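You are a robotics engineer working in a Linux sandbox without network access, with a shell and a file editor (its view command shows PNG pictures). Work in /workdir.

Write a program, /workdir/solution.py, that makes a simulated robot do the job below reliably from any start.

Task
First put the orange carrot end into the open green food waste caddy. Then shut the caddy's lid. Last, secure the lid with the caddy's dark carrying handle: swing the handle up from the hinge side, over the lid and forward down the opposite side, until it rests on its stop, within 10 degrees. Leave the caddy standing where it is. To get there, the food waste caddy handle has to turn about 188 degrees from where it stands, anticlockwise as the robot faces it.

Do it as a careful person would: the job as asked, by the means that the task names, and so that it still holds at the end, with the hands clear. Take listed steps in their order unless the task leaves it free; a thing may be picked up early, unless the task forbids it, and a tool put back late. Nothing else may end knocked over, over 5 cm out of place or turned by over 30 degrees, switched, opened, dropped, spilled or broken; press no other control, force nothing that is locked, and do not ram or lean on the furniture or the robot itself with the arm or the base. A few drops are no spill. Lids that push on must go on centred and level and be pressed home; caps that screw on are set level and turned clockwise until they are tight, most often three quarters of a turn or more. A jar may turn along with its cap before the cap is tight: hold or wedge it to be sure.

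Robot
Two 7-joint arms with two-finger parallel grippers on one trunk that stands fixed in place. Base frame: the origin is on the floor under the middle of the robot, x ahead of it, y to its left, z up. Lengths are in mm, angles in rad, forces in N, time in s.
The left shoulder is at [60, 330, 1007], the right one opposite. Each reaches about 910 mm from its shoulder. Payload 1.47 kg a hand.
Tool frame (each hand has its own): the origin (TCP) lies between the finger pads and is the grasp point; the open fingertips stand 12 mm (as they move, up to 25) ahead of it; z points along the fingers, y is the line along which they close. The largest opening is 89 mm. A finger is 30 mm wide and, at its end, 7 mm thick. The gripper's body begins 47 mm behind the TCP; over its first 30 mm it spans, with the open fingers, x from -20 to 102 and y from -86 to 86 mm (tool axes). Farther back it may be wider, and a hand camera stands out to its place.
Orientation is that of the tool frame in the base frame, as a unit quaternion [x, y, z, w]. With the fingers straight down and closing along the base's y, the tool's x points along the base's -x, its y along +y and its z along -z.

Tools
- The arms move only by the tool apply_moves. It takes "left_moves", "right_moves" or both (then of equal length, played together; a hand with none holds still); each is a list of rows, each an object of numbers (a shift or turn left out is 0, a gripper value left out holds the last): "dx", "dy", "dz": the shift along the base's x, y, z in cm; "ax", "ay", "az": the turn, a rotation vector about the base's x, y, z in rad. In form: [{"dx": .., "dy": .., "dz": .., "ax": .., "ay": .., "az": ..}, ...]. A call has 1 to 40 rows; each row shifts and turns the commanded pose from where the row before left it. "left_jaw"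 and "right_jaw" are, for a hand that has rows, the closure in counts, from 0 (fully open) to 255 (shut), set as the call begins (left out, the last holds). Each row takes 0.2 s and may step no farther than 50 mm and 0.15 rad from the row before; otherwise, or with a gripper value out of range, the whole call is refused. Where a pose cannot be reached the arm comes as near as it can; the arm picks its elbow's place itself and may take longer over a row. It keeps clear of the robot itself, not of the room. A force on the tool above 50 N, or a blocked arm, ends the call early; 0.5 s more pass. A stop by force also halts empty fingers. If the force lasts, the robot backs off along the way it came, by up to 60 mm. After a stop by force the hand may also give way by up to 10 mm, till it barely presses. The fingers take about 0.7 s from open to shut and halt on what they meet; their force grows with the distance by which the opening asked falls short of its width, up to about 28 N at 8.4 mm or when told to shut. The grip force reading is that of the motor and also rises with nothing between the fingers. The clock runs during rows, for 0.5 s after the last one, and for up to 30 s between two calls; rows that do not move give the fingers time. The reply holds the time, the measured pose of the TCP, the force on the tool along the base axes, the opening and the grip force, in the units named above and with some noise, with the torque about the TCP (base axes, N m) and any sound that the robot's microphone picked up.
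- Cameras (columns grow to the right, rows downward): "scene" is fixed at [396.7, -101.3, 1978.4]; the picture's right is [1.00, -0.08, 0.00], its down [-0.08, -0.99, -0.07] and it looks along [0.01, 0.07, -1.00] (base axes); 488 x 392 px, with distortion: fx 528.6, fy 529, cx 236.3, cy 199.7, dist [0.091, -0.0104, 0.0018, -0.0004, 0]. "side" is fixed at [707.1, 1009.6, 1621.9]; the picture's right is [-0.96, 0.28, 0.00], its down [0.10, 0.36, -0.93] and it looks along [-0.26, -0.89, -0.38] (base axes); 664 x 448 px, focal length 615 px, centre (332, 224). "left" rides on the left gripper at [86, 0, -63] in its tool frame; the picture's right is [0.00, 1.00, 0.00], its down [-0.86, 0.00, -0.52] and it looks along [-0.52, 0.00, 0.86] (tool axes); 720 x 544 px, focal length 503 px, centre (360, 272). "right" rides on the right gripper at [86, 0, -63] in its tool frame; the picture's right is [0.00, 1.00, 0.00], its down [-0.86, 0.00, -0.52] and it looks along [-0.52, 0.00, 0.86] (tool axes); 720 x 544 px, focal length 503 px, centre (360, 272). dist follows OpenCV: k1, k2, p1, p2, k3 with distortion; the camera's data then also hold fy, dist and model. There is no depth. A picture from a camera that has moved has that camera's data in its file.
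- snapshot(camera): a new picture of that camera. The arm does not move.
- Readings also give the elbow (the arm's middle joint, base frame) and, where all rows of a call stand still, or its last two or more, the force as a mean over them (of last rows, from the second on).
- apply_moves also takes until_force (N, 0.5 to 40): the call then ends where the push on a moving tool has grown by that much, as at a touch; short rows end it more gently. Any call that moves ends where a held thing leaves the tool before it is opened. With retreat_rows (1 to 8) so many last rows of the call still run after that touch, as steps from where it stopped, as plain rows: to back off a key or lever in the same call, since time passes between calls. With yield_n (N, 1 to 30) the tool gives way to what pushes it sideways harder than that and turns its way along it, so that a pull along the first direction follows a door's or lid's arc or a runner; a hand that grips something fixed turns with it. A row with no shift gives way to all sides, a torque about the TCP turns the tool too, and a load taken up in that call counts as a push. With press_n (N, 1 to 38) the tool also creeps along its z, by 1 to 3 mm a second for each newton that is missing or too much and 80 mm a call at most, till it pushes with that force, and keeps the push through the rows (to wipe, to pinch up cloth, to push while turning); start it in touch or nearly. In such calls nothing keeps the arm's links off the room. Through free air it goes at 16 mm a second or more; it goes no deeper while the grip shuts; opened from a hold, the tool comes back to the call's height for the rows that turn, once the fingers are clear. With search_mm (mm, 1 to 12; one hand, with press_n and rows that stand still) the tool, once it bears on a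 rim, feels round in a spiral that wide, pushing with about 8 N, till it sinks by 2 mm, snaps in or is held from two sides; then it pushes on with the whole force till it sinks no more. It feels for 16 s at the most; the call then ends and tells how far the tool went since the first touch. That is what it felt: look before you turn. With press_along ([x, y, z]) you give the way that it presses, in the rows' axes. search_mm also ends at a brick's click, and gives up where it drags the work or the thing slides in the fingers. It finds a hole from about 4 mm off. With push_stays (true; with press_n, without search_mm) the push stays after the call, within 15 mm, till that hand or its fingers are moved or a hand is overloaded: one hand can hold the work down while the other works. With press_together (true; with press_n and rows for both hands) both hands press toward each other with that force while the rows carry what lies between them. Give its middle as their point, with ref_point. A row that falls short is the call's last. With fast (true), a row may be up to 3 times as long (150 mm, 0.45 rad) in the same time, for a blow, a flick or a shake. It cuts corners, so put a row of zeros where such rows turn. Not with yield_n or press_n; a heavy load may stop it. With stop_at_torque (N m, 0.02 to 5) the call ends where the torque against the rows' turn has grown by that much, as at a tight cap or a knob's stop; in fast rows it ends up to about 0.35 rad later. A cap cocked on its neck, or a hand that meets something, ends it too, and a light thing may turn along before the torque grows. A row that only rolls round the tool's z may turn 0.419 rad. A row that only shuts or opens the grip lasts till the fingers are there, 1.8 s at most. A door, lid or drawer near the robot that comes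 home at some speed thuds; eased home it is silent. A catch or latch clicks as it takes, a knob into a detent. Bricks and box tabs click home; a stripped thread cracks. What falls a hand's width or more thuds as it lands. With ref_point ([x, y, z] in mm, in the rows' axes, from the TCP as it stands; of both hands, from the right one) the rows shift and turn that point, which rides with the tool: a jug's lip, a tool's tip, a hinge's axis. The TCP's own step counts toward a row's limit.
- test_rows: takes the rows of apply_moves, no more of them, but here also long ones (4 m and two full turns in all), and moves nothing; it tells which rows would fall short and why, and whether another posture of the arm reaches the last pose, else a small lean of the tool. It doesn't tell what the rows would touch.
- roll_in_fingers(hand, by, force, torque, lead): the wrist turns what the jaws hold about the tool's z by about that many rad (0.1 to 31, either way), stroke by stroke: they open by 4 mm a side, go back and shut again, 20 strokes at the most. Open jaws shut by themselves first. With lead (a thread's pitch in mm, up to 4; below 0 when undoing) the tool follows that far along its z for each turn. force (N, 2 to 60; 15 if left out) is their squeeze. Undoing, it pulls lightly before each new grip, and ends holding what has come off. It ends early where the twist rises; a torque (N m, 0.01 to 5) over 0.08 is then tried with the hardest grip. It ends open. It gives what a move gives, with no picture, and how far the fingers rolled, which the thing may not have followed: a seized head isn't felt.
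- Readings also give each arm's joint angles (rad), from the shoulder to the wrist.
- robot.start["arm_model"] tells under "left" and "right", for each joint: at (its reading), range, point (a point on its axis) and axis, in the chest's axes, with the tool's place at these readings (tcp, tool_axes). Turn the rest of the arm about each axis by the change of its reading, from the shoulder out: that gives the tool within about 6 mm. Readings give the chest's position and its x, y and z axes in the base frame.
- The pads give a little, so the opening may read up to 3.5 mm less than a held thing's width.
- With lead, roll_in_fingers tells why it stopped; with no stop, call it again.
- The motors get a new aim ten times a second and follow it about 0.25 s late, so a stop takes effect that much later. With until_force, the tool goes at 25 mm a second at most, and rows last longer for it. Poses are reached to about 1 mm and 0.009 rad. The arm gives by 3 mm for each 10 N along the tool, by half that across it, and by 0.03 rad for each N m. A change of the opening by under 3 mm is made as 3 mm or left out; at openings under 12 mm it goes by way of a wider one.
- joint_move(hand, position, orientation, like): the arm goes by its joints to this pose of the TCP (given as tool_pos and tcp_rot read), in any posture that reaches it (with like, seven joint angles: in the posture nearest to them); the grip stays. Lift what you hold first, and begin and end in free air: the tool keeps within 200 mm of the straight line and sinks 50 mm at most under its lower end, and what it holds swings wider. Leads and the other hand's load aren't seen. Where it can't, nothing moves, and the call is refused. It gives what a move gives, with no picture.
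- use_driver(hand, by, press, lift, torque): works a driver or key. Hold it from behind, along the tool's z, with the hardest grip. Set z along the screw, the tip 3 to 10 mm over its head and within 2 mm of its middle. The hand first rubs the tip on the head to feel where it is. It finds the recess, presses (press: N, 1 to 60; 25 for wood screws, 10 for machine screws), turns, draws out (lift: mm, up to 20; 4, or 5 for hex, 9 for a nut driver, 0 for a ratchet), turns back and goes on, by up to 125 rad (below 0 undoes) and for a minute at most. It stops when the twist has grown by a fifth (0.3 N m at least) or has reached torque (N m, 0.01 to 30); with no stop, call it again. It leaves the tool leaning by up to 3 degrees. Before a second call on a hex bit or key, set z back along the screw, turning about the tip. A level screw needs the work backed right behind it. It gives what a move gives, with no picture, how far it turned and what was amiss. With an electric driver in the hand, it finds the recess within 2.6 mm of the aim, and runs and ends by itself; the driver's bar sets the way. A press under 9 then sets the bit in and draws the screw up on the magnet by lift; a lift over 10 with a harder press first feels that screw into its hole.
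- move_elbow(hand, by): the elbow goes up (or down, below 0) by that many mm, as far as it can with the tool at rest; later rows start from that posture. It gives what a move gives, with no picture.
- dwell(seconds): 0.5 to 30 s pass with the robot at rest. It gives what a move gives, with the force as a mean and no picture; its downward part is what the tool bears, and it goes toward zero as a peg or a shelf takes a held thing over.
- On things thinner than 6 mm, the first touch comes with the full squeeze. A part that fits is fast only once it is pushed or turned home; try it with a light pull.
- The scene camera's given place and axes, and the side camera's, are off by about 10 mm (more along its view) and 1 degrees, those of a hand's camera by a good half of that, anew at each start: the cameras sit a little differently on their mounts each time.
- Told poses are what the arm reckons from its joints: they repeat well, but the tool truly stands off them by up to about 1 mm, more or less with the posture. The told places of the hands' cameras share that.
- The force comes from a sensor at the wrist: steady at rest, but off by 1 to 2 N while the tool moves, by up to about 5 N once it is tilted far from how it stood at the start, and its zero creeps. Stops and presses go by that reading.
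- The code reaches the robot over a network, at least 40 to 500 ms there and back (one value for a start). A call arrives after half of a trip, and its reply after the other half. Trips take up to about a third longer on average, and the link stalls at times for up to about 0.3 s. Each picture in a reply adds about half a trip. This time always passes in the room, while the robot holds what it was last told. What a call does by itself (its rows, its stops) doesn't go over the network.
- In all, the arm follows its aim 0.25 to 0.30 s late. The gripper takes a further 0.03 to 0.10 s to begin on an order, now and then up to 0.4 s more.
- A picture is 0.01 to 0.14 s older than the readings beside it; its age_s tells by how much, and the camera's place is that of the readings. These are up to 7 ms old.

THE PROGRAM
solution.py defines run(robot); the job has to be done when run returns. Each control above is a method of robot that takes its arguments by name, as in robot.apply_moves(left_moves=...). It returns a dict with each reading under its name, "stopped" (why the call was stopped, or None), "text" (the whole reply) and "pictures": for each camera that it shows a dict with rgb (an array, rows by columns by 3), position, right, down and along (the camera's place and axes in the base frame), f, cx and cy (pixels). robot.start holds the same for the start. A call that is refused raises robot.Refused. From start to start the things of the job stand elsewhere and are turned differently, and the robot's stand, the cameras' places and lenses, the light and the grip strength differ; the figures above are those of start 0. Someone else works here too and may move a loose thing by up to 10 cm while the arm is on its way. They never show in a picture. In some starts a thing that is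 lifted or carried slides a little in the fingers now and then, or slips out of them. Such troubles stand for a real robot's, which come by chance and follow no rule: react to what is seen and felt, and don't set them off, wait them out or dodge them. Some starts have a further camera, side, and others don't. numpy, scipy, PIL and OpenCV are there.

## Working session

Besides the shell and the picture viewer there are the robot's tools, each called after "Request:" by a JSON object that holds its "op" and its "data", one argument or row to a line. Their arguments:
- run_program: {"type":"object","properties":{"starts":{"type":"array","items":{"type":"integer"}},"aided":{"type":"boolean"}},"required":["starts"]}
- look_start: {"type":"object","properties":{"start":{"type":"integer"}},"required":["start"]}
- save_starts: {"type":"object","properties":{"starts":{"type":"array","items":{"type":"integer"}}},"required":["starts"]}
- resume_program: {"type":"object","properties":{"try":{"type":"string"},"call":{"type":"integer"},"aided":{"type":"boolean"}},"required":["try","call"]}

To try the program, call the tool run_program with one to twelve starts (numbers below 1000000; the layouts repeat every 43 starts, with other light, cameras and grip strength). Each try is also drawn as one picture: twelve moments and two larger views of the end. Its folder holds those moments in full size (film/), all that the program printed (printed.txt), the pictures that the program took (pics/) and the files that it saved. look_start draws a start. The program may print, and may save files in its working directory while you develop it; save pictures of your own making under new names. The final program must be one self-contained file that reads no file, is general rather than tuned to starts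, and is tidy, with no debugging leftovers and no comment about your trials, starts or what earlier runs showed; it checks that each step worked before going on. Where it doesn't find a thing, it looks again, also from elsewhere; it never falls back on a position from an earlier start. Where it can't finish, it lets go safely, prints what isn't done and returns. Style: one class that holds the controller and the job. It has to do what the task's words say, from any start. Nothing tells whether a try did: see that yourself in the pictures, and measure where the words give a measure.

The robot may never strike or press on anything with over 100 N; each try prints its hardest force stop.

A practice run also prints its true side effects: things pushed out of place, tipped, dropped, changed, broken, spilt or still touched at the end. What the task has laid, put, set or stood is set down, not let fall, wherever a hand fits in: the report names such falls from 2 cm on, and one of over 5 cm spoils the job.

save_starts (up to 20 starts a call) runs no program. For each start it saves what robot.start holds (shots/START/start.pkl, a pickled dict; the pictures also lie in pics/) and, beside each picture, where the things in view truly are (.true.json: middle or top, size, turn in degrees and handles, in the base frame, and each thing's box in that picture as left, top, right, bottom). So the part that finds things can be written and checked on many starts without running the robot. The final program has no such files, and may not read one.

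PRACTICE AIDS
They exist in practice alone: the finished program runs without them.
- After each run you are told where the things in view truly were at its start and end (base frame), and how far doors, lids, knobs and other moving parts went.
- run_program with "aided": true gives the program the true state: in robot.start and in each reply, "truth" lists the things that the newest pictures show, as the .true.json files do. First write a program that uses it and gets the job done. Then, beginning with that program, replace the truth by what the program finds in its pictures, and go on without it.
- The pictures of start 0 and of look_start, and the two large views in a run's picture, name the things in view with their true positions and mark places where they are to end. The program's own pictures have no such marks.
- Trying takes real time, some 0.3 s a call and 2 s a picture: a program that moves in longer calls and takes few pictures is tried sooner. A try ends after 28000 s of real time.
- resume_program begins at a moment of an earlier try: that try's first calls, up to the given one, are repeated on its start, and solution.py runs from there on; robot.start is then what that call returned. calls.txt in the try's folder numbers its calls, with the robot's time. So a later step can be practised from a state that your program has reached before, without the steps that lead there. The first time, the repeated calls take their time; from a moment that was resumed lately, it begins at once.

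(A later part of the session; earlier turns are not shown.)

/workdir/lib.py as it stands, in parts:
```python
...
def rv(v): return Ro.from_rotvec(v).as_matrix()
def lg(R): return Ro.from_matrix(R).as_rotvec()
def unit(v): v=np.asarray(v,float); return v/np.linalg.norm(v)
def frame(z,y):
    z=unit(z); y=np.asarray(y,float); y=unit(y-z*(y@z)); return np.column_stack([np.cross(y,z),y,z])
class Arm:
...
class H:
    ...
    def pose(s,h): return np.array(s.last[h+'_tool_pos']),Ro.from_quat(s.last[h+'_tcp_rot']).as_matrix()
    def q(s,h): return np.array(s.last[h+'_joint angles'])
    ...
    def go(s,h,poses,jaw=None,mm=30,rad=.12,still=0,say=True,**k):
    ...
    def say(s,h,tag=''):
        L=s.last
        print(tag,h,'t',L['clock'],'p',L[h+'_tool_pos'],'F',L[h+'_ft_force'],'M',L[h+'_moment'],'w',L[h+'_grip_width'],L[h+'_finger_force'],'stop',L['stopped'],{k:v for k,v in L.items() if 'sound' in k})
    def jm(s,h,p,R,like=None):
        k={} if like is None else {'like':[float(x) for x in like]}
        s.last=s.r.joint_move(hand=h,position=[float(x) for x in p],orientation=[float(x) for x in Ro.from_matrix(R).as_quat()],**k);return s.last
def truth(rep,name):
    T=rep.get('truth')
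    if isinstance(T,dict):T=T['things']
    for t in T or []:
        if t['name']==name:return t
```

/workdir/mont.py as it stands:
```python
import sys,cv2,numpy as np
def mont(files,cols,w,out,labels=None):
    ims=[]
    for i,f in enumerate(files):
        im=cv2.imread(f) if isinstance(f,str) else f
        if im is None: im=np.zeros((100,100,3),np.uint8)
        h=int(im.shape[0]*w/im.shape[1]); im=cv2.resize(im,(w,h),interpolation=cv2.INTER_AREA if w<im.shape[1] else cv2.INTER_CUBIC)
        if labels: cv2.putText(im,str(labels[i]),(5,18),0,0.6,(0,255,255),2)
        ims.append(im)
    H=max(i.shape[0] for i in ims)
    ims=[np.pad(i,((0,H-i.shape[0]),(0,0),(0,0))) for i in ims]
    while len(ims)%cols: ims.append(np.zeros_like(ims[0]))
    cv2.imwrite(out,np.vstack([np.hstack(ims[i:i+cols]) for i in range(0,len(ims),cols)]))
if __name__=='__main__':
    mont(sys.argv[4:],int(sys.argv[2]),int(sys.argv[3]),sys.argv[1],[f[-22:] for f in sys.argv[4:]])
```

```bash
cd /workdir; ls runs/003_start0 runs/003_start0/*/ | head -50; head -c 4500 runs/003_start0/printed.txt; cat runs/003_start0/calls.txt | cut -c1-200
```

```text
runs/003_start0:
calls.txt
film
film.png
pics
printed.txt
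solution.py

runs/003_start0/film/:
00_0s.png
01_0s.png
02_7s.png
03_7s.png
04_7s.png
05_10s.png
06_10s.png
07_15s.png
08_15s.png
09_15s.png
10_17s.png
11_17s.png

runs/003_start0/pics/:
000_left.json
000_left.png
000_right.json
000_right.png
000_scene.json
000_scene.png
000_side.json
000_side.png
008_scene.json
008_scene.png
['Refused', 'start']
dict_keys(['stopped', 'text', 'clock', 'left_tool_pos', 'left_tcp_rot', 'left_ft_force', 'left_moment', 'left_grip_width', 'left_finger_force', 'left_joint angles', 'left_elbow', 'right_tool_pos', 'right_tcp_rot', 'right_ft_force', 'right_moment', 'right_grip_width', 'right_finger_force', 'right_joint angles', 'right_elbow', 'chest position', 'chest axes', 'truth', 'pictures', 'arm_model'])
[{'name': 'carrot end', 'centre': [496.0, 112.0, 912.0], 'size': [33.0, 33.0, 24.0], 'yaw': -164.0, 'tilt': 0, 'foot_top_z': [900.0, 924.0]}, {'name': 'food waste caddy', 'centre': [499.0, -57.0, 994.0], 'size': [216.0, 190.0, 188.0], 'yaw': 161.0, 'tilt': 0, 'foot_top_z': [900.0, 1088.0]}, {'name':
{'stopped': None, 'text': 'left hand would fall short: row 2, 3 (row 2: the arm is stretched; short by 44.0 mm and 0.0 rad; no clear posture reaches the last pose from here)', 'left hand would fall short': 'row 2, 3 (row 2: the arm is stretched; short by 44.0 mm and 0.0 rad; no clear posture reaches the last pose from here)', 'truth': [{'name': 'carrot end', 'centre': [496.0, 112.0, 912.0], 'size': [33.0, 33.0, 24.0], 'yaw': -164.0, 'tilt': 0, 'foot_top_z': [900.0, 924.0]}, {'name': 'food waste caddy', 'centre': [499.0, -57.0, 994.0], 'size': [216.0, 190.0, 188.0], 'yaw': 161.0, 'tilt': 0, 'foot_top_z': [900.0, 1088.0]}, {'name': 'food waste caddy lid', 'centre': [457.0, -180.0, 1179.0], 'handles': [[448.0, -208.0, 1275.0]], 'moves': 'turns', 'axis':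 [0.95, -0.32, 0.0], 'pivot': [468.0, -147.0, 1089.0], 'now': 108.0, 'shut_open': [0.0, 108.0]}, {'name': 'food waste caddy handle', 'centre': [469.0, -146.0, 1053.0], 'handles': [[458.0, -177.0, 1051.0]], 'moves': 'turns', 'axis': [-0.95, 0.32, 0.0], 'pivot': [499.0, -57.0, 1060.0], 'now': -94.0, 'shut_open': [-94.0, 94.0]}, {'name': 'spray bottle trigger', 'centre': [724.0, -376.0, 1125.0], 'handles': [[717.0, -378.0, 1120.0]], 'moves': 'turns', 'axis': [0.17, -0.98, 0.0], 'pivot': [728.0, -376.0, 1148.0], 'now': -0.0, 'shut_open': [0.0, 20.0]}], 'pictures': {}}
 left t 2.0 p [427.2, 229.9, 1329.9] F [-0.9, 0.1, 0.2] M [0.0, -0.1, -0.01] w 88.8 0.1 stop None {}
dict_keys(['stopped', 'text', 'clock', 'left_tool_pos', 'left_tcp_rot', 'left_ft_force', 'left_moment', 'left_grip_width', 'left_finger_force', 'left_joint angles', 'left_elbow', 'right_tool_pos', 'right_tcp_rot', 'right_ft_force', 'right_moment', 'right_grip_width', 'right_finger_force', 'right_joint angles', 'right_elbow', "left joints allow a turn about the tool's z of", 'chest position', 'chest axes', 'truth', 'pictures']) []
 pred [ 0.692  0.255 -0.741  0.577  0.244  2.36  -2.999] 
 real [ 0.705  0.248 -0.742  0.59   0.234  2.351 -2.997] [ 427.247  229.754 1329.541] [166.1, 286.0, 1282.0]
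 left t 3.1 p [431.3, 221.7, 1329.3] F [-0.1, -0.1, -0.2] M [0.02, 0.0, -0.01] w 88.8 0.1 stop None {}
dict_keys(['stopped', 'text', 'clock', 'left_tool_pos', 'left_tcp_rot', 'left_ft_force', 'left_moment', 'left_grip_width', 'left_finger_force', 'left_joint angles', 'left_elbow', 'left hand out of reach, approached as far as the arm can', 'right_tool_pos', 'right_tcp_rot', 'right_ft_force', 'right_moment', 'right_grip_width', 'right_finger_force', 'right_joint angles', 'right_elbow', "left joints allow a turn about the tool's z of", 'chest position', 'chest axes', 'truth', 'pictures']) []
 pred [ 0.678  0.51  -0.219  0.375  0.066  2.26  -2.747] 
 real [ 0.555  0.339 -0.658  0.421  0.312  2.424 -2.981] [ 431.524  221.713 1328.936] [192.9, 284.9, 1270.0]
 left t 4.3 p [431.7, 220.8, 1328.6] F [0.0, -0.1, 0.1] M [0.02, 0.0, -0.01] w 88.8 0.1 stop None {}
dict_keys(['stopped', 'text', 'clock', 'left_tool_pos', 'left_tcp_rot', 'left_ft_force', 'left_moment', 'left_grip_width', 'left_finger_force', 'left_joint angles', 'left_elbow', 'left hand out of reach, approached as far as the arm can', 'right_tool_pos', 'right_tcp_rot', 'right_ft_force', 'right_moment', 'right_grip_width', 'right_finger_force', 'right_joint angles', 'right_elbow', "left joints allow a turn about the tool's z of", 'chest position', 'chest axes', 'truth', 'pictures']) []
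 pred [ 0.57   0.455  0.017  0.438 -0.011  2.233 -1.36 ] 
 real [ 0.562  0.337 -0.663  0.428  0.311  2.421 -2.972] [ 431.709  221.219 1328.482] [192.1, 285.0, 1269.9]
 left t 7.1 p [626.6, 330.0, 1230.0] F [0.0, 0.3, 0.3] M [-0.06, 0.03, -0.01] w 88.8 0.1 stop None {}
dict_keys(['stopped', 'text', 'clock', 'left_tool_pos', 'left_tcp_rot', 'left_ft_force', 'left_moment', 'left_grip_width', 1 0.1 s test_rows
2 2.0 s apply_moves
3 3.1 s apply_moves
4 4.3 s apply_moves
5 7.1 s apply_moves
6 9.8 s apply_moves
7 10.0 s snapshot
8 11.7 s move_elbow
9 12.6 s apply_moves
10 15.4 s apply_moves
11 17.2 s joint_move
```

```bash
cd /workdir; grep -E "^ (pred|real|left t)" runs/003_start0/printed.txt | tail -9
cat > solution.py <<'E'
import sys; sys.path.insert(0,'/workdir')
from lib import *
def run(robot):
    h=H(robot);A={k:Arm(robot.start,k) for k in('left','right')}
    # right camera studies the left gripper
    pL=np.array([330,100,1400.])
    def view(cam,target,up):
        al=unit(np.array(target)-cam); dn=-np.array(up,float); dn=unit(dn-al*(dn@al)); ri=np.cross(dn,al)
        C=np.column_stack([ri,dn,al]); T=np.column_stack([[0,1,0],unit([-.857,0,-.515]),unit([-.515,0,.857])])
        R=C@T.T; return np.array(cam)-R@[86,0,-63],R
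    p,R=view(np.array([430,-300,1450.]),[430,150,1450],[0,0,1])
    p,R=view(np.array([430,-300,1450.]),[430,150,1450],[0,0,-1])
    print(p,R)
    h.jm('right',p,R);h.say('right')
    for k,y in enumerate([[0,1,0],[0,0,1],[0,-1,0],[0,0,-1]]):
        try:
            h.jm('left',[540,150,1450],frame([1,0,0],y));h.say('left');print(h.q('left'))
        except robot.Refused as e: print(e);continue
        for jaw in ([0,160,255] if k==1 else [160] ):
            h.go('left',[h.pose('left')],jaw=jaw,still=5);robot.snapshot(camera='right')
            if k==1: robot.snapshot(camera='left')
            h.log[-1]['snap']=1
    pickle.dump(h.log,open('log.pkl','wb'))
E
```

```text
 real [ 0.562  0.337 -0.663  0.428  0.311  2.421 -2.972] [ 431.709  221.219 1328.482] [192.1, 285.0, 1269.9]
 left t 7.1 p [626.6, 330.0, 1230.0] F [0.0, 0.3, 0.3] M [-0.06, 0.03, -0.01] w 88.8 0.1 stop None {}
 pred [ 0.948 -0.15  -0.857  1.634 -0.175  1.009 -3.032] 
 real [ 0.876 -0.136 -0.796  1.628 -0.152  1.014 -3.046] [ 626.818  329.597 1230.573] [87.1, 357.1, 1301.9]
 left t 9.8 p [326.6, 330.8, 1229.7] F [0.5, 0.3, 0.2] M [-0.02, 0.09, -0.01] w 88.8 0.0 stop None {}
 pred [ 0.78  -0.621 -0.398  1.74  -0.248  1.974 -2.79 ] 
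 real [ 0.798 -0.634 -0.4    1.747 -0.262  1.97  -2.777] [ 326.963  330.459 1229.759] [-18.9, 440.0, 1272.1]
 left t 12.6 p [326.9, 330.1, 1249.1] F [-0.1, -0.3, -0.2] M [0.04, -0.02, -0.01] w 88.8 0.0 stop None {}
 left t 15.4 p [327.3, 330.0, 1229.8] F [-0.1, -0.1, 0.1] M [0.01, -0.02, -0.01] w 88.8 0.0 stop None {}
```

Request:
{"op": "run_program", "data": {
  "starts": [0],
  "aided": true
}}

```text
start 0: the program crashed; ended at 0 s after 1 calls; force stops 0; side effects: none; picture: runs/004_start0/film.png
truly, at the start (base frame, mm): carrot end middle [496.0, 112.0, 912.0], turned -164.0 degrees; food waste caddy middle [499.0, -57.0, 994.0], turned 161.0 degrees; food waste caddy lid middle [457.0, -180.0, 1179.0], turned to 108.0 degrees (shut 0.0, open 108.0); food waste caddy handle middle [469.0, -146.0, 1053.0], turned to -94.0 degrees (shut -94.0, open 94.0); spray bottle trigger middle [724.0, -376.0, 1125.0], turned to -0.0 degrees (shut 0.0, open 20.0)
truly, at the end (base frame, mm): carrot end middle [496.0, 112.0, 912.0], turned -164.0 degrees; food waste caddy middle [499.0, -57.0, 994.0], turned 161.0 degrees; food waste caddy lid middle [457.0, -180.0, 1179.0], turned to 108.0 degrees (shut 0.0, open 108.0); food waste caddy handle middle [469.0, -146.0, 1053.0], turned to -94.0 degrees (shut -94.0, open 94.0); spray bottle trigger middle [724.0, -376.0, 1125.0], turned to -0.0 degrees (shut 0.0, open 20.0)
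truly, parts that move: food waste caddy lid turns from 0 (shut) to 108 (open) degrees: 108 at the start, 108 to 108 on the way, 108 at the end; food waste caddy handle turns from -94 (shut) to 94 (open) degrees: -94 at the start, -94 to -94 on the way, -94 at the end; spray bottle trigger turns from 0 (shut) to 20 (open) degrees: -0 at the start, -0 to -0 on the way, -0 at the end
[ 430.    -201.703 1491.264] [[ 0.    -1.     0.   ]
 [-0.515  0.     0.857]
 [-0.857  0.    -0.515]]
Traceback (most recent call last):
  File "solution.py", line 14, in run
    h.jm('right',p,R);h.say('right')
    ~~~~^^^^^^^^^^^^^
  File "/workdir/lib.py", line 56, in jm
    s.last=s.r.joint_move(hand=h,position=[float(x) for x in p],orientation=[float(x) for x in Ro.from_matrix(R).as_quat()],**k);return s.last
           ~~~~~~~~~~~~~~^^^^^^^^^^^^^^^^^^^^^^^^^^^^^^^^^^^^^^^^^^^^^^^^^^^^^^^^^^^^^^^^^^^^^^^^^^^^^^^^^^^^^^^^^^^^^^^^^^^^^^^
Refused: it found no way there; nothing moved
```

```bash
cd /workdir; cat >> lib.py <<'E'
def skew(a):
    K=np.zeros(a.shape[:-1]+(3,3));K[...,0,1]=-a[...,2];K[...,0,2]=a[...,1];K[...,1,2]=-a[...,0];return K-np.swapaxes(K,-1,-2)
def bfk(s,Q):
    N=len(Q);R=np.tile(np.eye(3),(N,1,1));t=np.zeros((N,3));P=np.empty((N,7,3));A=np.empty((N,7,3))
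    for i in range(7):
        K=skew(s.A[i]);d=(Q[:,i]-s.at[i])[:,None,None]
        L=np.eye(3)+np.sin(d)*K+(1-np.cos(d))*(K@K)
        P[:,i]=R@s.P[i]+t;A[:,i]=R@s.A[i];R=R@L;t=P[:,i]-R@s.P[i]
    return R@s.tcp+t,R@s.R,P,A
def bik(s,p,R,Q,it=50):
    Q=Q.copy()
    for _ in range(it):
        pp,RR,P,A=bfk(s,Q);e=np.c_[(p-pp)/300,lg(R@RR.transpose(0,2,1))]
        J=np.concatenate([np.cross(A,pp[:,None]-P)/300,A],2)
        d=(J@np.linalg.solve(J.transpose(0,2,1)@J+1e-4*np.eye(6),e[...,None]))[...,0]
        d*=np.minimum(1,.4/(np.abs(d).max(1,keepdims=True)+1e-9));Q=np.clip(Q+d,s.rng[:,0]+.03,s.rng[:,1]-.03)
    return Q,np.linalg.norm(e,axis=1)<2e-3
def sols(s,p,R,q0,n=100):
    rg=np.random.default_rng(0);Q=np.clip(q0+rg.normal(0,1,(n,7)),s.rng[:,0],s.rng[:,1]);Q,ok=bik(s,np.array(p,float),R,Q);Q=Q[ok]
    return Q[np.argsort(np.linalg.norm(Q-q0,axis=1))]
def view(cam,target,up):
    al=unit(np.array(target,float)-cam); dn=-np.array(up,float); dn=unit(dn-al*(dn@al)); ri=np.cross(dn,al)
    C=np.column_stack([ri,dn,al]); T=np.column_stack([[0,1,0],unit([-.857,0,-.515]),unit([-.515,0,.857])])
    R=C@T.T; return np.array(cam)-R@[86,0,-63],R
E
cat > solution.py <<'E'
import sys; sys.path.insert(0,'/workdir')
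from lib import *
def run(robot):
    h=H(robot);A={k:Arm(robot.start,k) for k in('left','right')}
    def jm(k,p,R):
        S=sols(A[k],p,R,h.q(k));print(len(S),'solutions')
        for q in S[:12:3]:
            try: h.jm(k,p,R,q);print(q,h.q(k));return True
            except robot.Refused as e: print(e,q)
    p,R=h.pose('right');h.go('right',[(p+[0,0,150],rv([0,-.5,0])@R)])
    p,R=h.pose('left');h.go('left',[(p+[0,0,150],rv([0,-.5,0])@R)])
    for up in([0,0,1],[-1,0,0],[1,0,0],[0,0,-1]):
        p,R=view(np.array([560,-60,1450.]),[560,330,1450],up)
        if jm('right',p,R):break
    for k,y in enumerate([[0,1,0],[0,0,1],[0,0,-1]]):
        if not jm('left',[660,330,1450],frame([1,0,0],y)):continue
        for jaw in ([0,160,255] if k==1 else [160] ):
            h.go('left',[h.pose('left')],jaw=jaw,still=5);robot.snapshot(camera='right')
            if k==1: robot.snapshot(camera='left')
            h.log[-1]['snap']=1
    pickle.dump(h.log,open('log.pkl','wb'))
E
python3 - <<'E'
import json,glob,numpy as np,os
for s in range(30):
    T={}
    for f in glob.glob(f'/workdir/shots/{s}/pics/*.true.json'):
        for t in json.load(open(f))['things']: T[t['name']]=t
    b=T['food waste caddy'];c=np.array(b['centre'][:2]);u=np.array(T['food waste caddy lid']['pivot'][:2])-c;u/=np.linalg.norm(u);v=np.array([-u[1],u[0]])
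    o=[]
    for k in('carrot end','spray bottle','limescale spray'):
        if k in T: d=np.array(T[k]['centre'][:2])-c;o.append((k[:6],int(d@u),int(d@v)))
    print(s,o,[T[k]['size'] for k in ('spray bottle',) if k in T])
E
```

```text
0 [('carrot', -158, -57)] []
1 [('carrot', 62, 287), ('spray ', 142, -250), ('limesc', 250, -216)] [[111.0, 58.0, 270.0]]
2 [('carrot', 172, -341), ('spray ', -347, 141), ('limesc', -389, 37)] [[111.0, 58.0, 270.0]]
3 [('carrot', 391, 139), ('spray ', -274, -311), ('limesc', -179, -373)] [[111.0, 58.0, 270.0]]
4 [('carrot', -223, 448), ('spray ', 260, -95), ('limesc', 317, 1)] [[111.0, 58.0, 270.0]]
5 [('carrot', 250, 242), ('spray ', -12, -426), ('limesc', 99, -413)] [[111.0, 58.0, 270.0]]
6 [('carrot', -298, -55), ('spray ', 359, 352), ('limesc', 262, 411)] [[111.0, 58.0, 270.0]]
7 [('carrot', 39, -364), ('spray ', -168, 334), ('limesc', -261, 269)] [[111.0, 58.0, 270.0]]
8 [('carrot', -33, 264)] []
9 [('carrot', 325, -43), ('spray ', -253, -222), ('limesc', -184, -312)] [[111.0, 58.0, 270.0]]
10 [('carrot', -112, 471), ('spray ', 212, -160), ('limesc', 293, -81)] [[111.0, 58.0, 270.0]]
11 [('carrot', 1, 255), ('spray ', 300, -162), ('limesc', 368, -72)] [[111.0, 58.0, 270.0]]
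12 [('carrot', -288, 40), ('spray ', 327, 124), ('limesc', 290, 231)] [[111.0, 58.0, 270.0]]
13 [('carrot', 179, 27), ('spray ', -388, -207), ('limesc', -314, -292)] [[111.0, 58.0, 270.0]]
14 [('carrot', 52, -410), ('spray ', -223, 343), ('limesc', -310, 271)] [[111.0, 58.0, 270.0]]
15 [('carrot', -123, -174)] []
16 [('carrot', -132, 111), ('spray ', 412, 191), ('limesc', 345, 282)] [[111.0, 58.0, 270.0]]
17 [('carrot', -159, -306)] []
18 [('carrot', -164, 420)] []
19 [('carrot', 13, -346)] []
20 [('carrot', -167, -323)] []
21 [('carrot', -220, 261), ('spray ', 262, 49), ('limesc', 287, 159)] [[111.0, 58.0, 270.0]]
22 [('carrot', 36, 188)] []
23 [('carrot', -71, -395)] []
24 [('carrot', -154, 228), ('spray ', 257, -174), ('limesc', 323, -83)] [[111.0, 58.0, 270.0]]
25 [('carrot', 317, 46), ('spray ', -267, -294), ('limesc', -181, -368)] [[111.0, 58.0, 270.0]]
26 [('carrot', 442, 92), ('spray ', -274, -259), ('limesc', -191, -336)] [[111.0, 58.0, 270.0]]
27 [('carrot', -51, -432), ('spray ', -204, 325), ('limesc', -295, 258)] [[111.0, 58.0, 270.0]]
28 [('carrot', -297, -246)] []
29 [('carrot', -162, 131), ('spray ', 454, -14), ('limesc', 438, 97)] [[111.0, 58.0, 270.0]]
```

Request:
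{"op": "run_program", "data": {
  "starts": [0],
  "aided": true
}}

```text
start 0: the program ran to its end; ended at 32 s after 23 calls; force stops 0; side effects: none; picture: runs/005_start0/film.png
truly, at the start (base frame, mm): carrot end middle [496.0, 112.0, 912.0], turned -164.0 degrees; food waste caddy middle [499.0, -57.0, 994.0], turned 161.0 degrees; food waste caddy lid middle [457.0, -180.0, 1179.0], turned to 108.0 degrees (shut 0.0, open 108.0); food waste caddy handle middle [469.0, -146.0, 1053.0], turned to -94.0 degrees (shut -94.0, open 94.0); spray bottle trigger middle [724.0, -376.0, 1125.0], turned to -0.0 degrees (shut 0.0, open 20.0)
truly, at the end (base frame, mm): carrot end middle [496.0, 112.0, 912.0], turned -164.0 degrees; food waste caddy middle [499.0, -57.0, 994.0], turned 161.0 degrees; food waste caddy lid middle [457.0, -180.0, 1179.0], turned to 108.0 degrees (shut 0.0, open 108.0); food waste caddy handle middle [469.0, -146.0, 1053.0], turned to -94.0 degrees (shut -94.0, open 94.0)
truly, parts that move: food waste caddy lid turns from 0 (shut) to 108 (open) degrees: 108 at the start, 108 to 108 on the way, 108 at the end; food waste caddy handle turns from -94 (shut) to 94 (open) degrees: -94 at the start, -94 to -94 on the way, -94 at the end; spray bottle trigger turns from 0 (shut) to 20 (open) degrees: -0 at the start, -0 to -0 on the way, -0 at the end
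 right t 1.6 p [327.2, -329.8, 1379.5] F [0.0, 0.0, 0.3] M [0.0, 0.02, -0.01] w 88.8 0.0 stop None {}
 left t 3.3 p [327.1, 329.4, 1379.2] F [0.4, -0.1, -0.4] M [-0.02, 0.02, 0.0] w 88.8 0.1 stop None {}
63 solutions
it found no way there; nothing moved [ 2.548 -1.177 -1.136  1.587  0.916  0.387 -1.868]
it found no way there; nothing moved [ 2.491 -1.035 -1.242  1.56   1.166  0.511 -1.977]
it found no way there; nothing moved [ 0.508  0.171 -0.208  1.584  2.199  1.416 -1.882]
it found no way there; nothing moved [ 0.477  0.17  -0.172  1.584  2.194  1.411 -1.884]
0 solutions
42 solutions
[ 0.826  0.344 -0.869  0.863 -1.613 -0.989 -2.578] [ 0.361  0.661 -0.119  0.052 -2.215 -1.031 -2.066]
66 solutions
[ 0.626 -0.172 -0.627  1.701 -0.591  0.011 -2.651] [ 0.848  0.227 -1.292  1.019 -2.258 -0.564 -0.559]
 left t 14.5 p [660.2, 329.5, 1449.8] F [-0.2, 0.7, 0.3] M [-0.02, 0.05, -0.05] w 32.8 0.0 stop None {}
42 solutions
[ 0.663  0.19  -0.986  0.957 -2.511 -0.546 -1.963] [ 0.642  0.192 -0.956  0.946 -2.538 -0.55  -1.939]
 left t 19.5 p [659.8, 329.9, 1450.6] F [-0.3, 0.5, 0.2] M [-0.01, 0.04, -0.04] w 88.4 0.2 stop None {}
 left t 22.2 p [659.8, 330.0, 1450.6] F [-0.3, 0.7, 0.3] M [-0.02, 0.04, -0.06] w 33.5 0.1 stop None {}
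 left t 24.7 p [659.8, 330.0, 1450.6] F [-0.2, 0.9, 0.1] M [-0.02, 0.01, -0.09] w 0.0 22.4 stop None {}
35 solutions
[ 1.066 -0.253 -0.996  1.64  -1.009  0.098 -0.777] [ 0.925  0.339 -1.581  1.058 -1.923 -0.66   0.857]
 left t 31.4 p [659.5, 330.0, 1450.5] F [-0.1, 0.7, 0.3] M [-0.01, 0.06, -0.05] w 32.8 0.1 stop None {}
```

```bash
cd /workdir; ls runs/005_start0/pics runs/005_start0; python3 -c "
import cv2,glob,numpy as np
from mont import mont
F=sorted(glob.glob('runs/005_start0/pics/0*_right.png'))[1:]+sorted(glob.glob('runs/005_start0/pics/0*_left.png'))[1:]
mont([(255*(cv2.imread(f)/255.)**.7).astype(np.uint8) for f in F],3,600,'view/z.png',[f[-13:] for f in F])"
```

```text
runs/005_start0:
calls.txt
film
film.png
log.pkl
pics
printed.txt
solution.py

runs/005_start0/pics:
000_left.json
000_left.png
000_right.json
000_right.png
000_scene.json
000_scene.png
000_side.json
000_side.png
012_right.json
012_right.png
016_right.json
016_right.png
017_left.json
017_left.png
019_right.json
019_right.png
020_left.json
020_left.png
023_right.json
023_right.png
024_left.json
024_left.png
028_right.json
028_right.png
```

View /workdir/view/z.png

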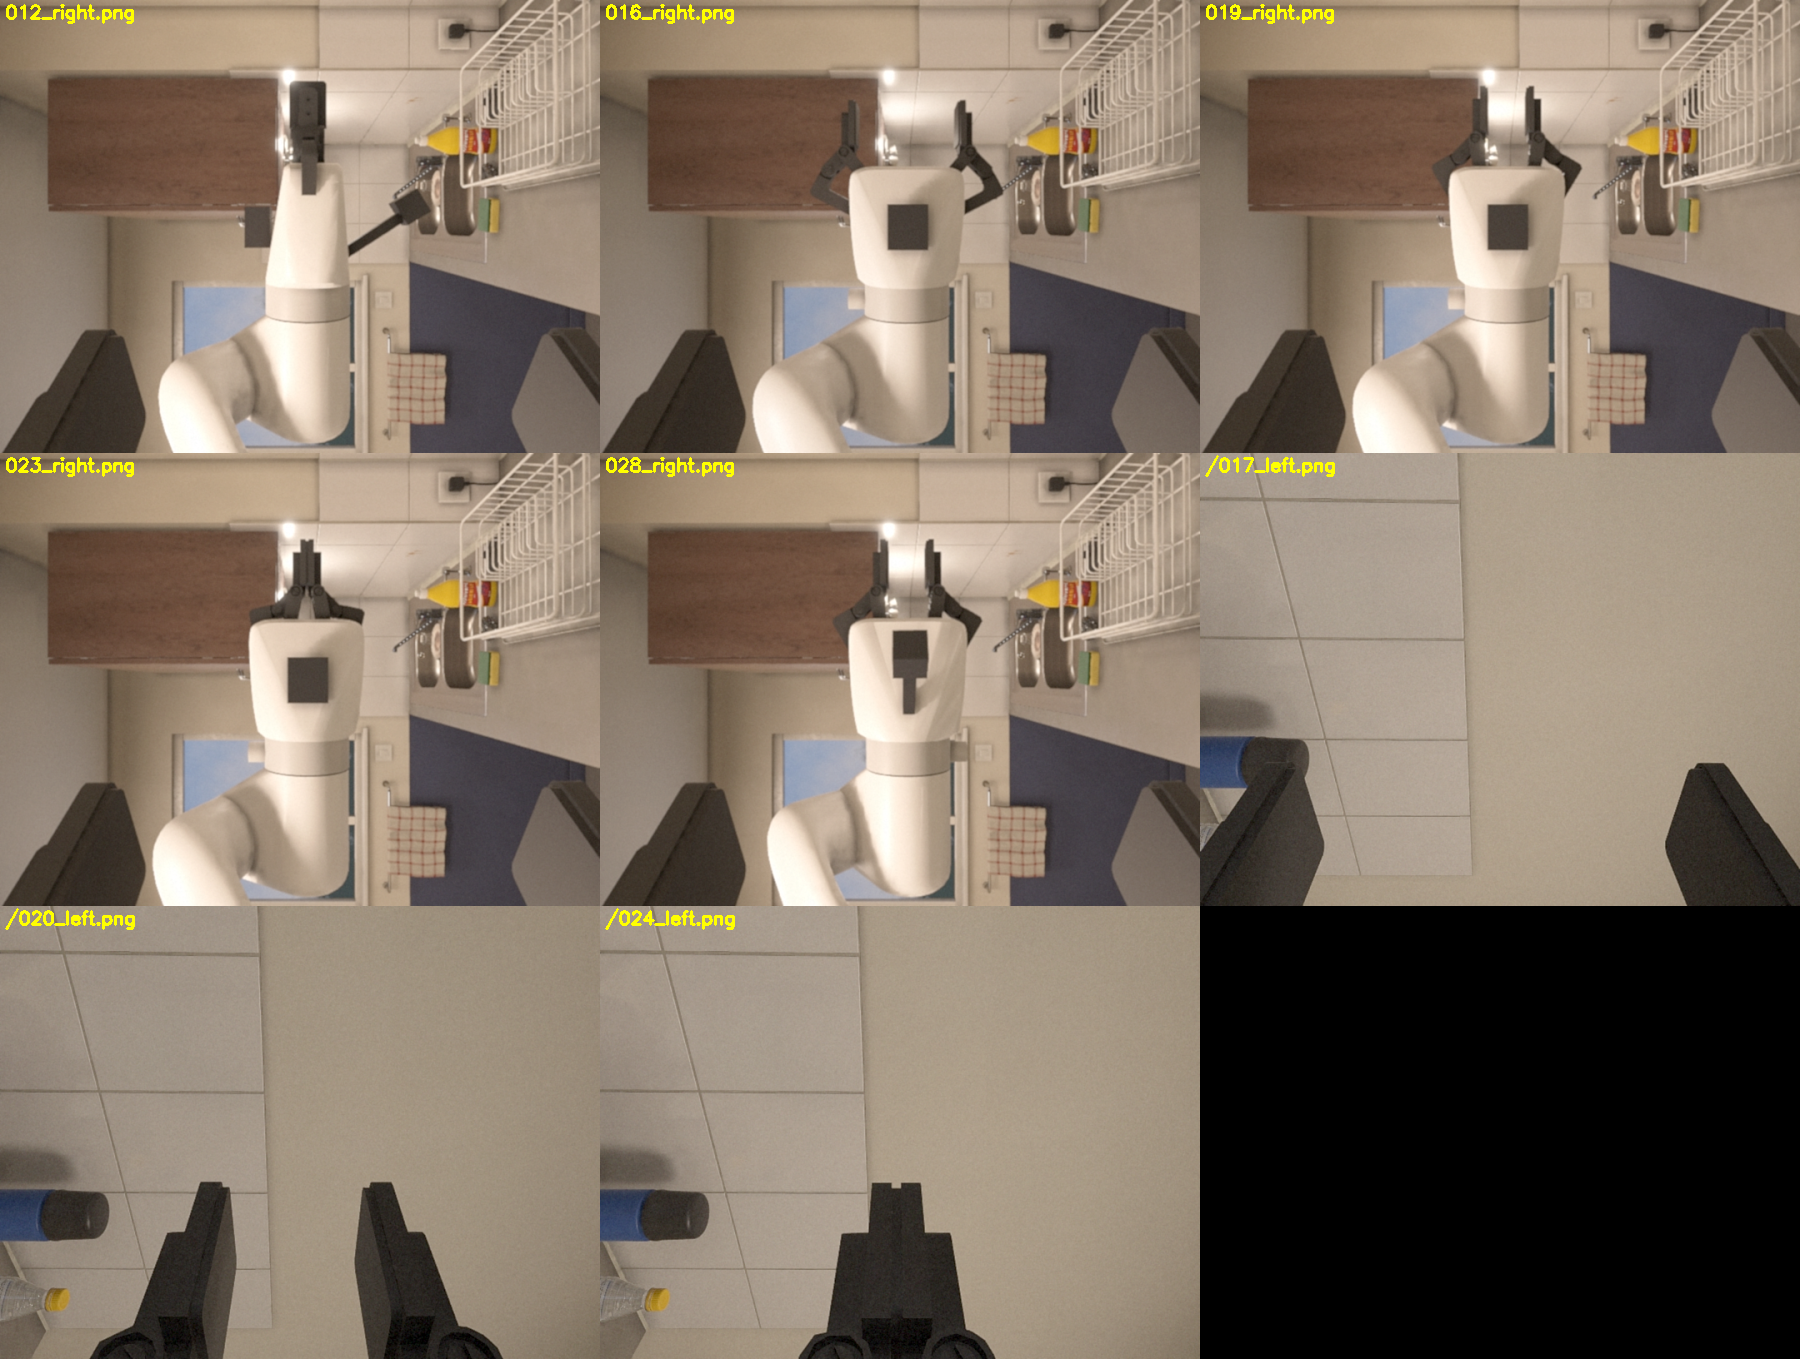

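```bash
cd /workdir; cat > vis.py <<'E'
import cv2,json,numpy as np
def load(f):
    c=json.load(open(f[:-4]+'.json'));c={k:(np.array(v) if isinstance(v,list) else v) for k,v in c.items()};c['rgb']=cv2.imread(f)[...,::-1].copy();return c
def proj(c,X):
    d=np.asarray(X,float)-c['position'];z=d@c['along'];x=d@c['right']/z;y=d@c['down']/z
    if 'dist' in c:
        k1,k2,p1,p2,k3=c['dist'];r=x*x+y*y;g=1+k1*r+k2*r*r+k3*r**3
        x,y=x*g+2*p1*x*y+p2*(r+2*x*x),y*g+p1*(r+2*y*y)+2*p2*x*y
    return np.stack([c['cx']+c['f']*x,c['cy']+c.get('fy',c['f'])*y],-1)
def ortho(c,o,a,b,ra,rb,s=3,gamma=.6,step=20):
    A,B=np.meshgrid(np.arange(ra[0],ra[1],1/s),np.arange(rb[1],rb[0],-1/s))
    uv=proj(c,np.asarray(o)+A[...,None]*np.asarray(a)+B[...,None]*np.asarray(b)).astype(np.float32)-.5
    im=cv2.remap(c['rgb'][...,::-1].copy(),uv[...,0],uv[...,1],cv2.INTER_CUBIC);im=(255*(im/255.)**gamma).astype(np.uint8);ov=im.copy()
    for v in range(-600,1600,step):
        if ra[0]<=v<ra[1]:x=int((v-ra[0])*s);cv2.line(ov,(x,0),(x,9999),(255,255,0),1);cv2.putText(im,str(v),(x+1,12),0,.4,(0,0,255),1)
        if rb[0]<v<=rb[1]:y=int((rb[1]-v)*s);cv2.line(ov,(0,y),(9999,y),(255,255,0),1);cv2.putText(im,str(v),(1,y-2),0,.4,(0,0,255),1)
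    return cv2.addWeighted(im,.7,ov,.3,0)
E
python3 -c "
from vis import *
D='runs/005_start0/pics/'
o=[660,330,1450]
ims=[ortho(load(D+'012_right.png'),o,[0,0,-1],[1,0,0],(-150,130),(-300,40),2.2)]
for n in ('016','019','023'): ims.append(ortho(load(D+n+'_right.png'),o,[0,0,-1],[1,0,0],(-100,100),(-300,40),2.2))
cv2.imwrite('view/z.png',np.hstack(ims))"
```

```text
(no output)
```

View /workdir/view/z.png

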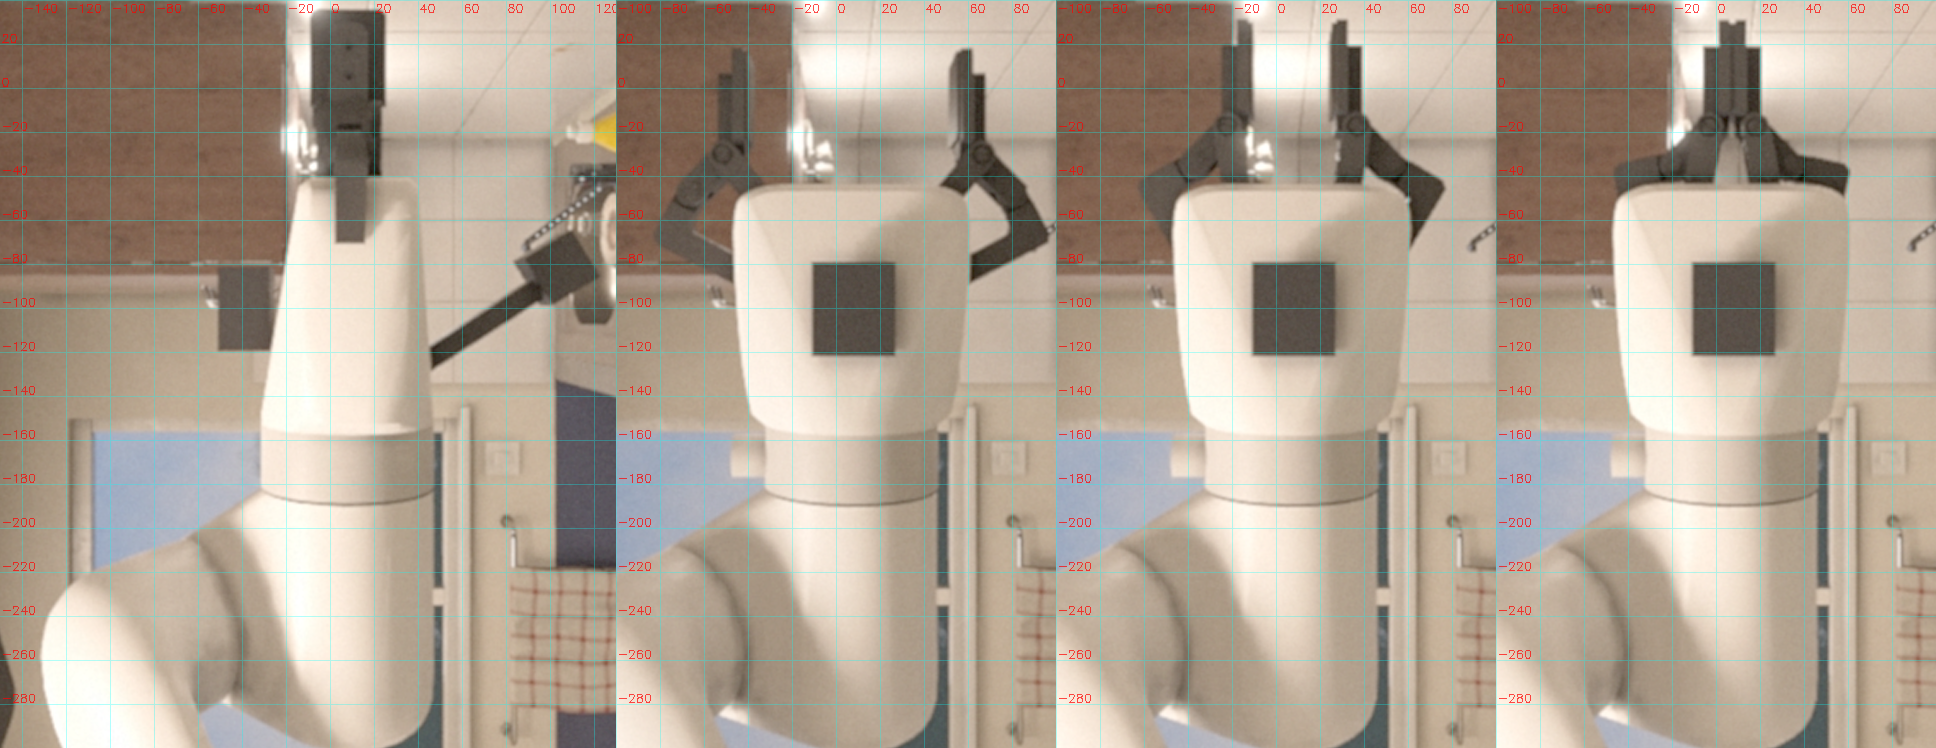

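```bash
cd /workdir; cat >> lib.py <<'E'
def caddy(rep):
    c=np.array(truth(rep,'food waste caddy')['centre']);l=truth(rep,'food waste caddy lid');f=c-np.array(l['handles'][0]);f[2]=0;f=unit(f)
    return np.array([c[0],c[1],900.]),np.column_stack([f,np.cross([0,0,1],f),[0,0,1]])
def state(rep):
    o=[]
    for n,k in(('food waste caddy','centre'),('food waste caddy','yaw'),('food waste caddy','tilt'),('food waste caddy lid','now'),('food waste caddy handle','now')):
        t=truth(rep,n);o.append(t and t[k])
    return o
E
cat > solution.py <<'E'
import sys; sys.path.insert(0,'/workdir')
from lib import *
def run(robot):
    h=H(robot);A={k:Arm(robot.start,k) for k in('left','right')}
    o,C=caddy(robot.start);f,a,up=C.T
    W=lambda *v:o+C@np.array(v,float)
    def lid(deg,r,n):
        t=math.radians(deg);return W(-95+r*math.cos(t)-n*math.sin(t),20,189+r*math.sin(t)+n*math.cos(t))
    z=unit(np.array([1,.5,0])*.7+[0,0,-1]);R=frame(z,[-.5,1,0])
    p,_=h.pose('right');h.go('right',[(p+[0,-30,60],R)],jaw=255)
    h.go('right',[(lid(108,160,60)-25*z,R)])
    for n in (30,20,15): 
        h.go('right',[(lid(108,160,n)-25*z,R)],still=3,mm=8,say=False);print(n,h.last['right_ft_force'],state(h.last))
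    for d in range(104,70,-4):
        h.go('right',[(lid(d,160,15)-25*z,R)],still=3,mm=6,say=False);print(d,h.last['right_ft_force'],state(h.last),h.last['stopped'],[l for l in h.last['text'].split('\n') if not l.startswith(('left','right','chest','clock'))])
    robot.snapshot(camera='side');robot.snapshot(camera='right');r=robot.snapshot(camera='scene');print(state(r))
E
```

```text
(no output)
```

Request:
{"op": "run_program", "data": {
  "starts": [0],
  "aided": true
}}

```text
start 0: the program ran to its end; ended at 25 s after 17 calls; force stops 0; side effects: none; picture: runs/006_start0/film.png
truly, at the start (base frame, mm): carrot end middle [496.0, 112.0, 912.0], turned -164.0 degrees; food waste caddy middle [499.0, -57.0, 994.0], turned 161.0 degrees; food waste caddy lid middle [457.0, -180.0, 1179.0], turned to 108.0 degrees (shut 0.0, open 108.0); food waste caddy handle middle [469.0, -146.0, 1053.0], turned to -94.0 degrees (shut -94.0, open 94.0); spray bottle trigger middle [724.0, -376.0, 1125.0], turned to -0.0 degrees (shut 0.0, open 20.0)
truly, at the end (base frame, mm): carrot end middle [496.0, 112.0, 912.0], turned -164.0 degrees; food waste caddy middle [499.0, -57.0, 994.0], turned 161.0 degrees; food waste caddy lid middle [499.0, -56.0, 1100.0], turned to 2.6 degrees (shut 0.0, open 108.0); food waste caddy handle middle [469.0, -145.0, 1053.0], turned to -94.0 degrees (shut -94.0, open 94.0); spray bottle trigger middle [724.0, -376.0, 1125.0], turned to -0.0 degrees (shut 0.0, open 20.0); limescale spray trigger middle [804.0, -294.0, 1125.0], turned to -0.0 degrees (shut 0.0, open 20.0)
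truly, parts that move: food waste caddy lid turns from 0 (shut) to 108 (open) degrees: 108 at the start, 2.6 to 108 on the way, 2.6 at the end; food waste caddy handle turns from -94 (shut) to 94 (open) degrees: -94 at the start, -94 to -94 on the way, -94 at the end; spray bottle trigger turns from 0 (shut) to 20 (open) degrees: -0 at the start, -0 to -0 on the way, -0 at the end; limescale spray trigger turns from 0 (shut) to 20 (open) degrees: -0 at the start, -0 to -0 on the way, -0 at the end
 right t 2.0 p [327.0, -359.3, 1289.5] F [0.3, 0.2, 0.4] M [-0.03, 0.04, 0.0] w 0.0 22.7 stop None {}
 right t 3.7 p [402.0, -248.3, 1242.0] F [0.8, -0.1, 0.7] M [-0.02, 0.14, 0.04] w 0.0 22.2 stop None {}
30 [0.3, 0.0, 0.4] [[499.0, -57.0, 994.0], 161.0, 0, 108.0, -94.0]
20 [0.4, -0.5, 0.3] [[499.0, -57.0, 994.0], 161.0, 0, 105.9, -94.0]
15 [0.3, -0.3, 0.5] [[499.0, -57.0, 994.0], 161.0, 0, 104.4, -94.0]
104 [0.4, -0.4, 0.5] [[499.0, -57.0, 994.0], 161.0, 0, 100.2, -94.0] None []
100 [0.4, -0.2, 0.5] [[499.0, -57.0, 994.0], 161.0, 0, 96.8, -94.0] None []
96 [0.5, 0.0, 0.2] [[499.0, -57.0, 994.0], 161.0, 0, 92.6, -94.0] None []
92 [0.6, -0.1, 0.2] [[499.0, -57.0, 994.0], 161.0, 0, 89.3, -94.0] None []
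88 [0.2, 0.0, 0.4] [[499.0, -57.0, 994.0], 161.0, 0, 85.3, -94.0] None []
84 [0.2, -0.1, 0.4] [[499.0, -57.0, 994.0], 161.0, 0, 2.6, -94.0] None []
80 [0.5, -0.3, 0.4] [[499.0, -57.0, 994.0], 161.0, 0, 2.6, -94.0] None []
76 [0.3, -0.3, 0.3] [[499.0, -57.0, 994.0], 161.0, 0, 2.6, -94.0] None []
72 [0.5, 0.3, 0.6] [[499.0, -57.0, 994.0], 161.0, 0, 2.6, -94.0] None []
[[499.0, -57.0, 994.0], 161.0, 0, 2.6, -94.0]
```

```bash
cd /workdir; cat >> lib.py <<'E'
def extra(L): return [l for l in L['text'].split('\n') if not l.startswith(('left_','right_','chest','clock')) and 'joints allow' not in l]
E
cat > solution.py <<'E'
import sys; sys.path.insert(0,'/workdir')
from lib import *
def run(robot):
    h=H(robot);print(robot.start.keys())
    o,C=caddy(robot.start);f,a,up=C.T
    W=lambda *v:o+C@np.array(v,float)
    def say(t): print(t,h.last['right_tool_pos'],h.last['right_ft_force'],h.last['right_moment'],h.last['right_grip_width'],state(h.last),h.last['stopped'],extra(h.last))
    z=unit(np.array([1,.6,0])*.3+[0,0,-1]);R=frame(z,[-.6,1,0])
    h.go('right',[(W(70,0,240)-25*z,R)]);say('above')
    for zz in (220,214,210,207,204,202,200,198,196,194):
        h.go('right',[(W(70,0,zz)-25*z,R)],still=3,mm=4,say=False);say(zz)
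        if abs(h.last['right_ft_force'][2])>30:break
    h.go('right',[(W(70,0,240)-25*z,R)]);say('above')
    # handle: pinch from above, radial closing
    def hp(d,r=127): t=math.radians(d);return W(r*math.sin(t),0,160+r*math.cos(t))
    def hR(d): t=math.radians(d);rad=C@[math.sin(t),0,math.cos(t)];tan=C@[math.cos(t),0,-math.sin(t)];return frame(-tan,-rad)
    R=hR(-94);h.go('right',[(hp(-94)-R[:,2]*90,R)],jaw=175);robot.snapshot(camera='right');say('pre')
    h.go('right',[(hp(-94)-R[:,2]*12,R)],mm=10,until_force=6);say('in');robot.snapshot(camera='right')
    h.go('right',[(hp(-94)-R[:,2]*12,R)],jaw=255,still=5);say('grip')
    for d in range(-90,-44,5):
        R=hR(d);h.go('right',[(hp(d)-R[:,2]*12,R)],mm=4,still=3,say=False);say(d)
    h.go('right',[h.pose('right')],jaw=175,still=5);say('open')
    p,R=h.pose('right');h.go('right',[(p-R[:,2]*50,R)],mm=10,still=10);say('off')
    robot.snapshot(camera='side');robot.snapshot(camera='right');r=robot.snapshot(camera='scene');print(state(r))
E
```

```text
(no output)
```

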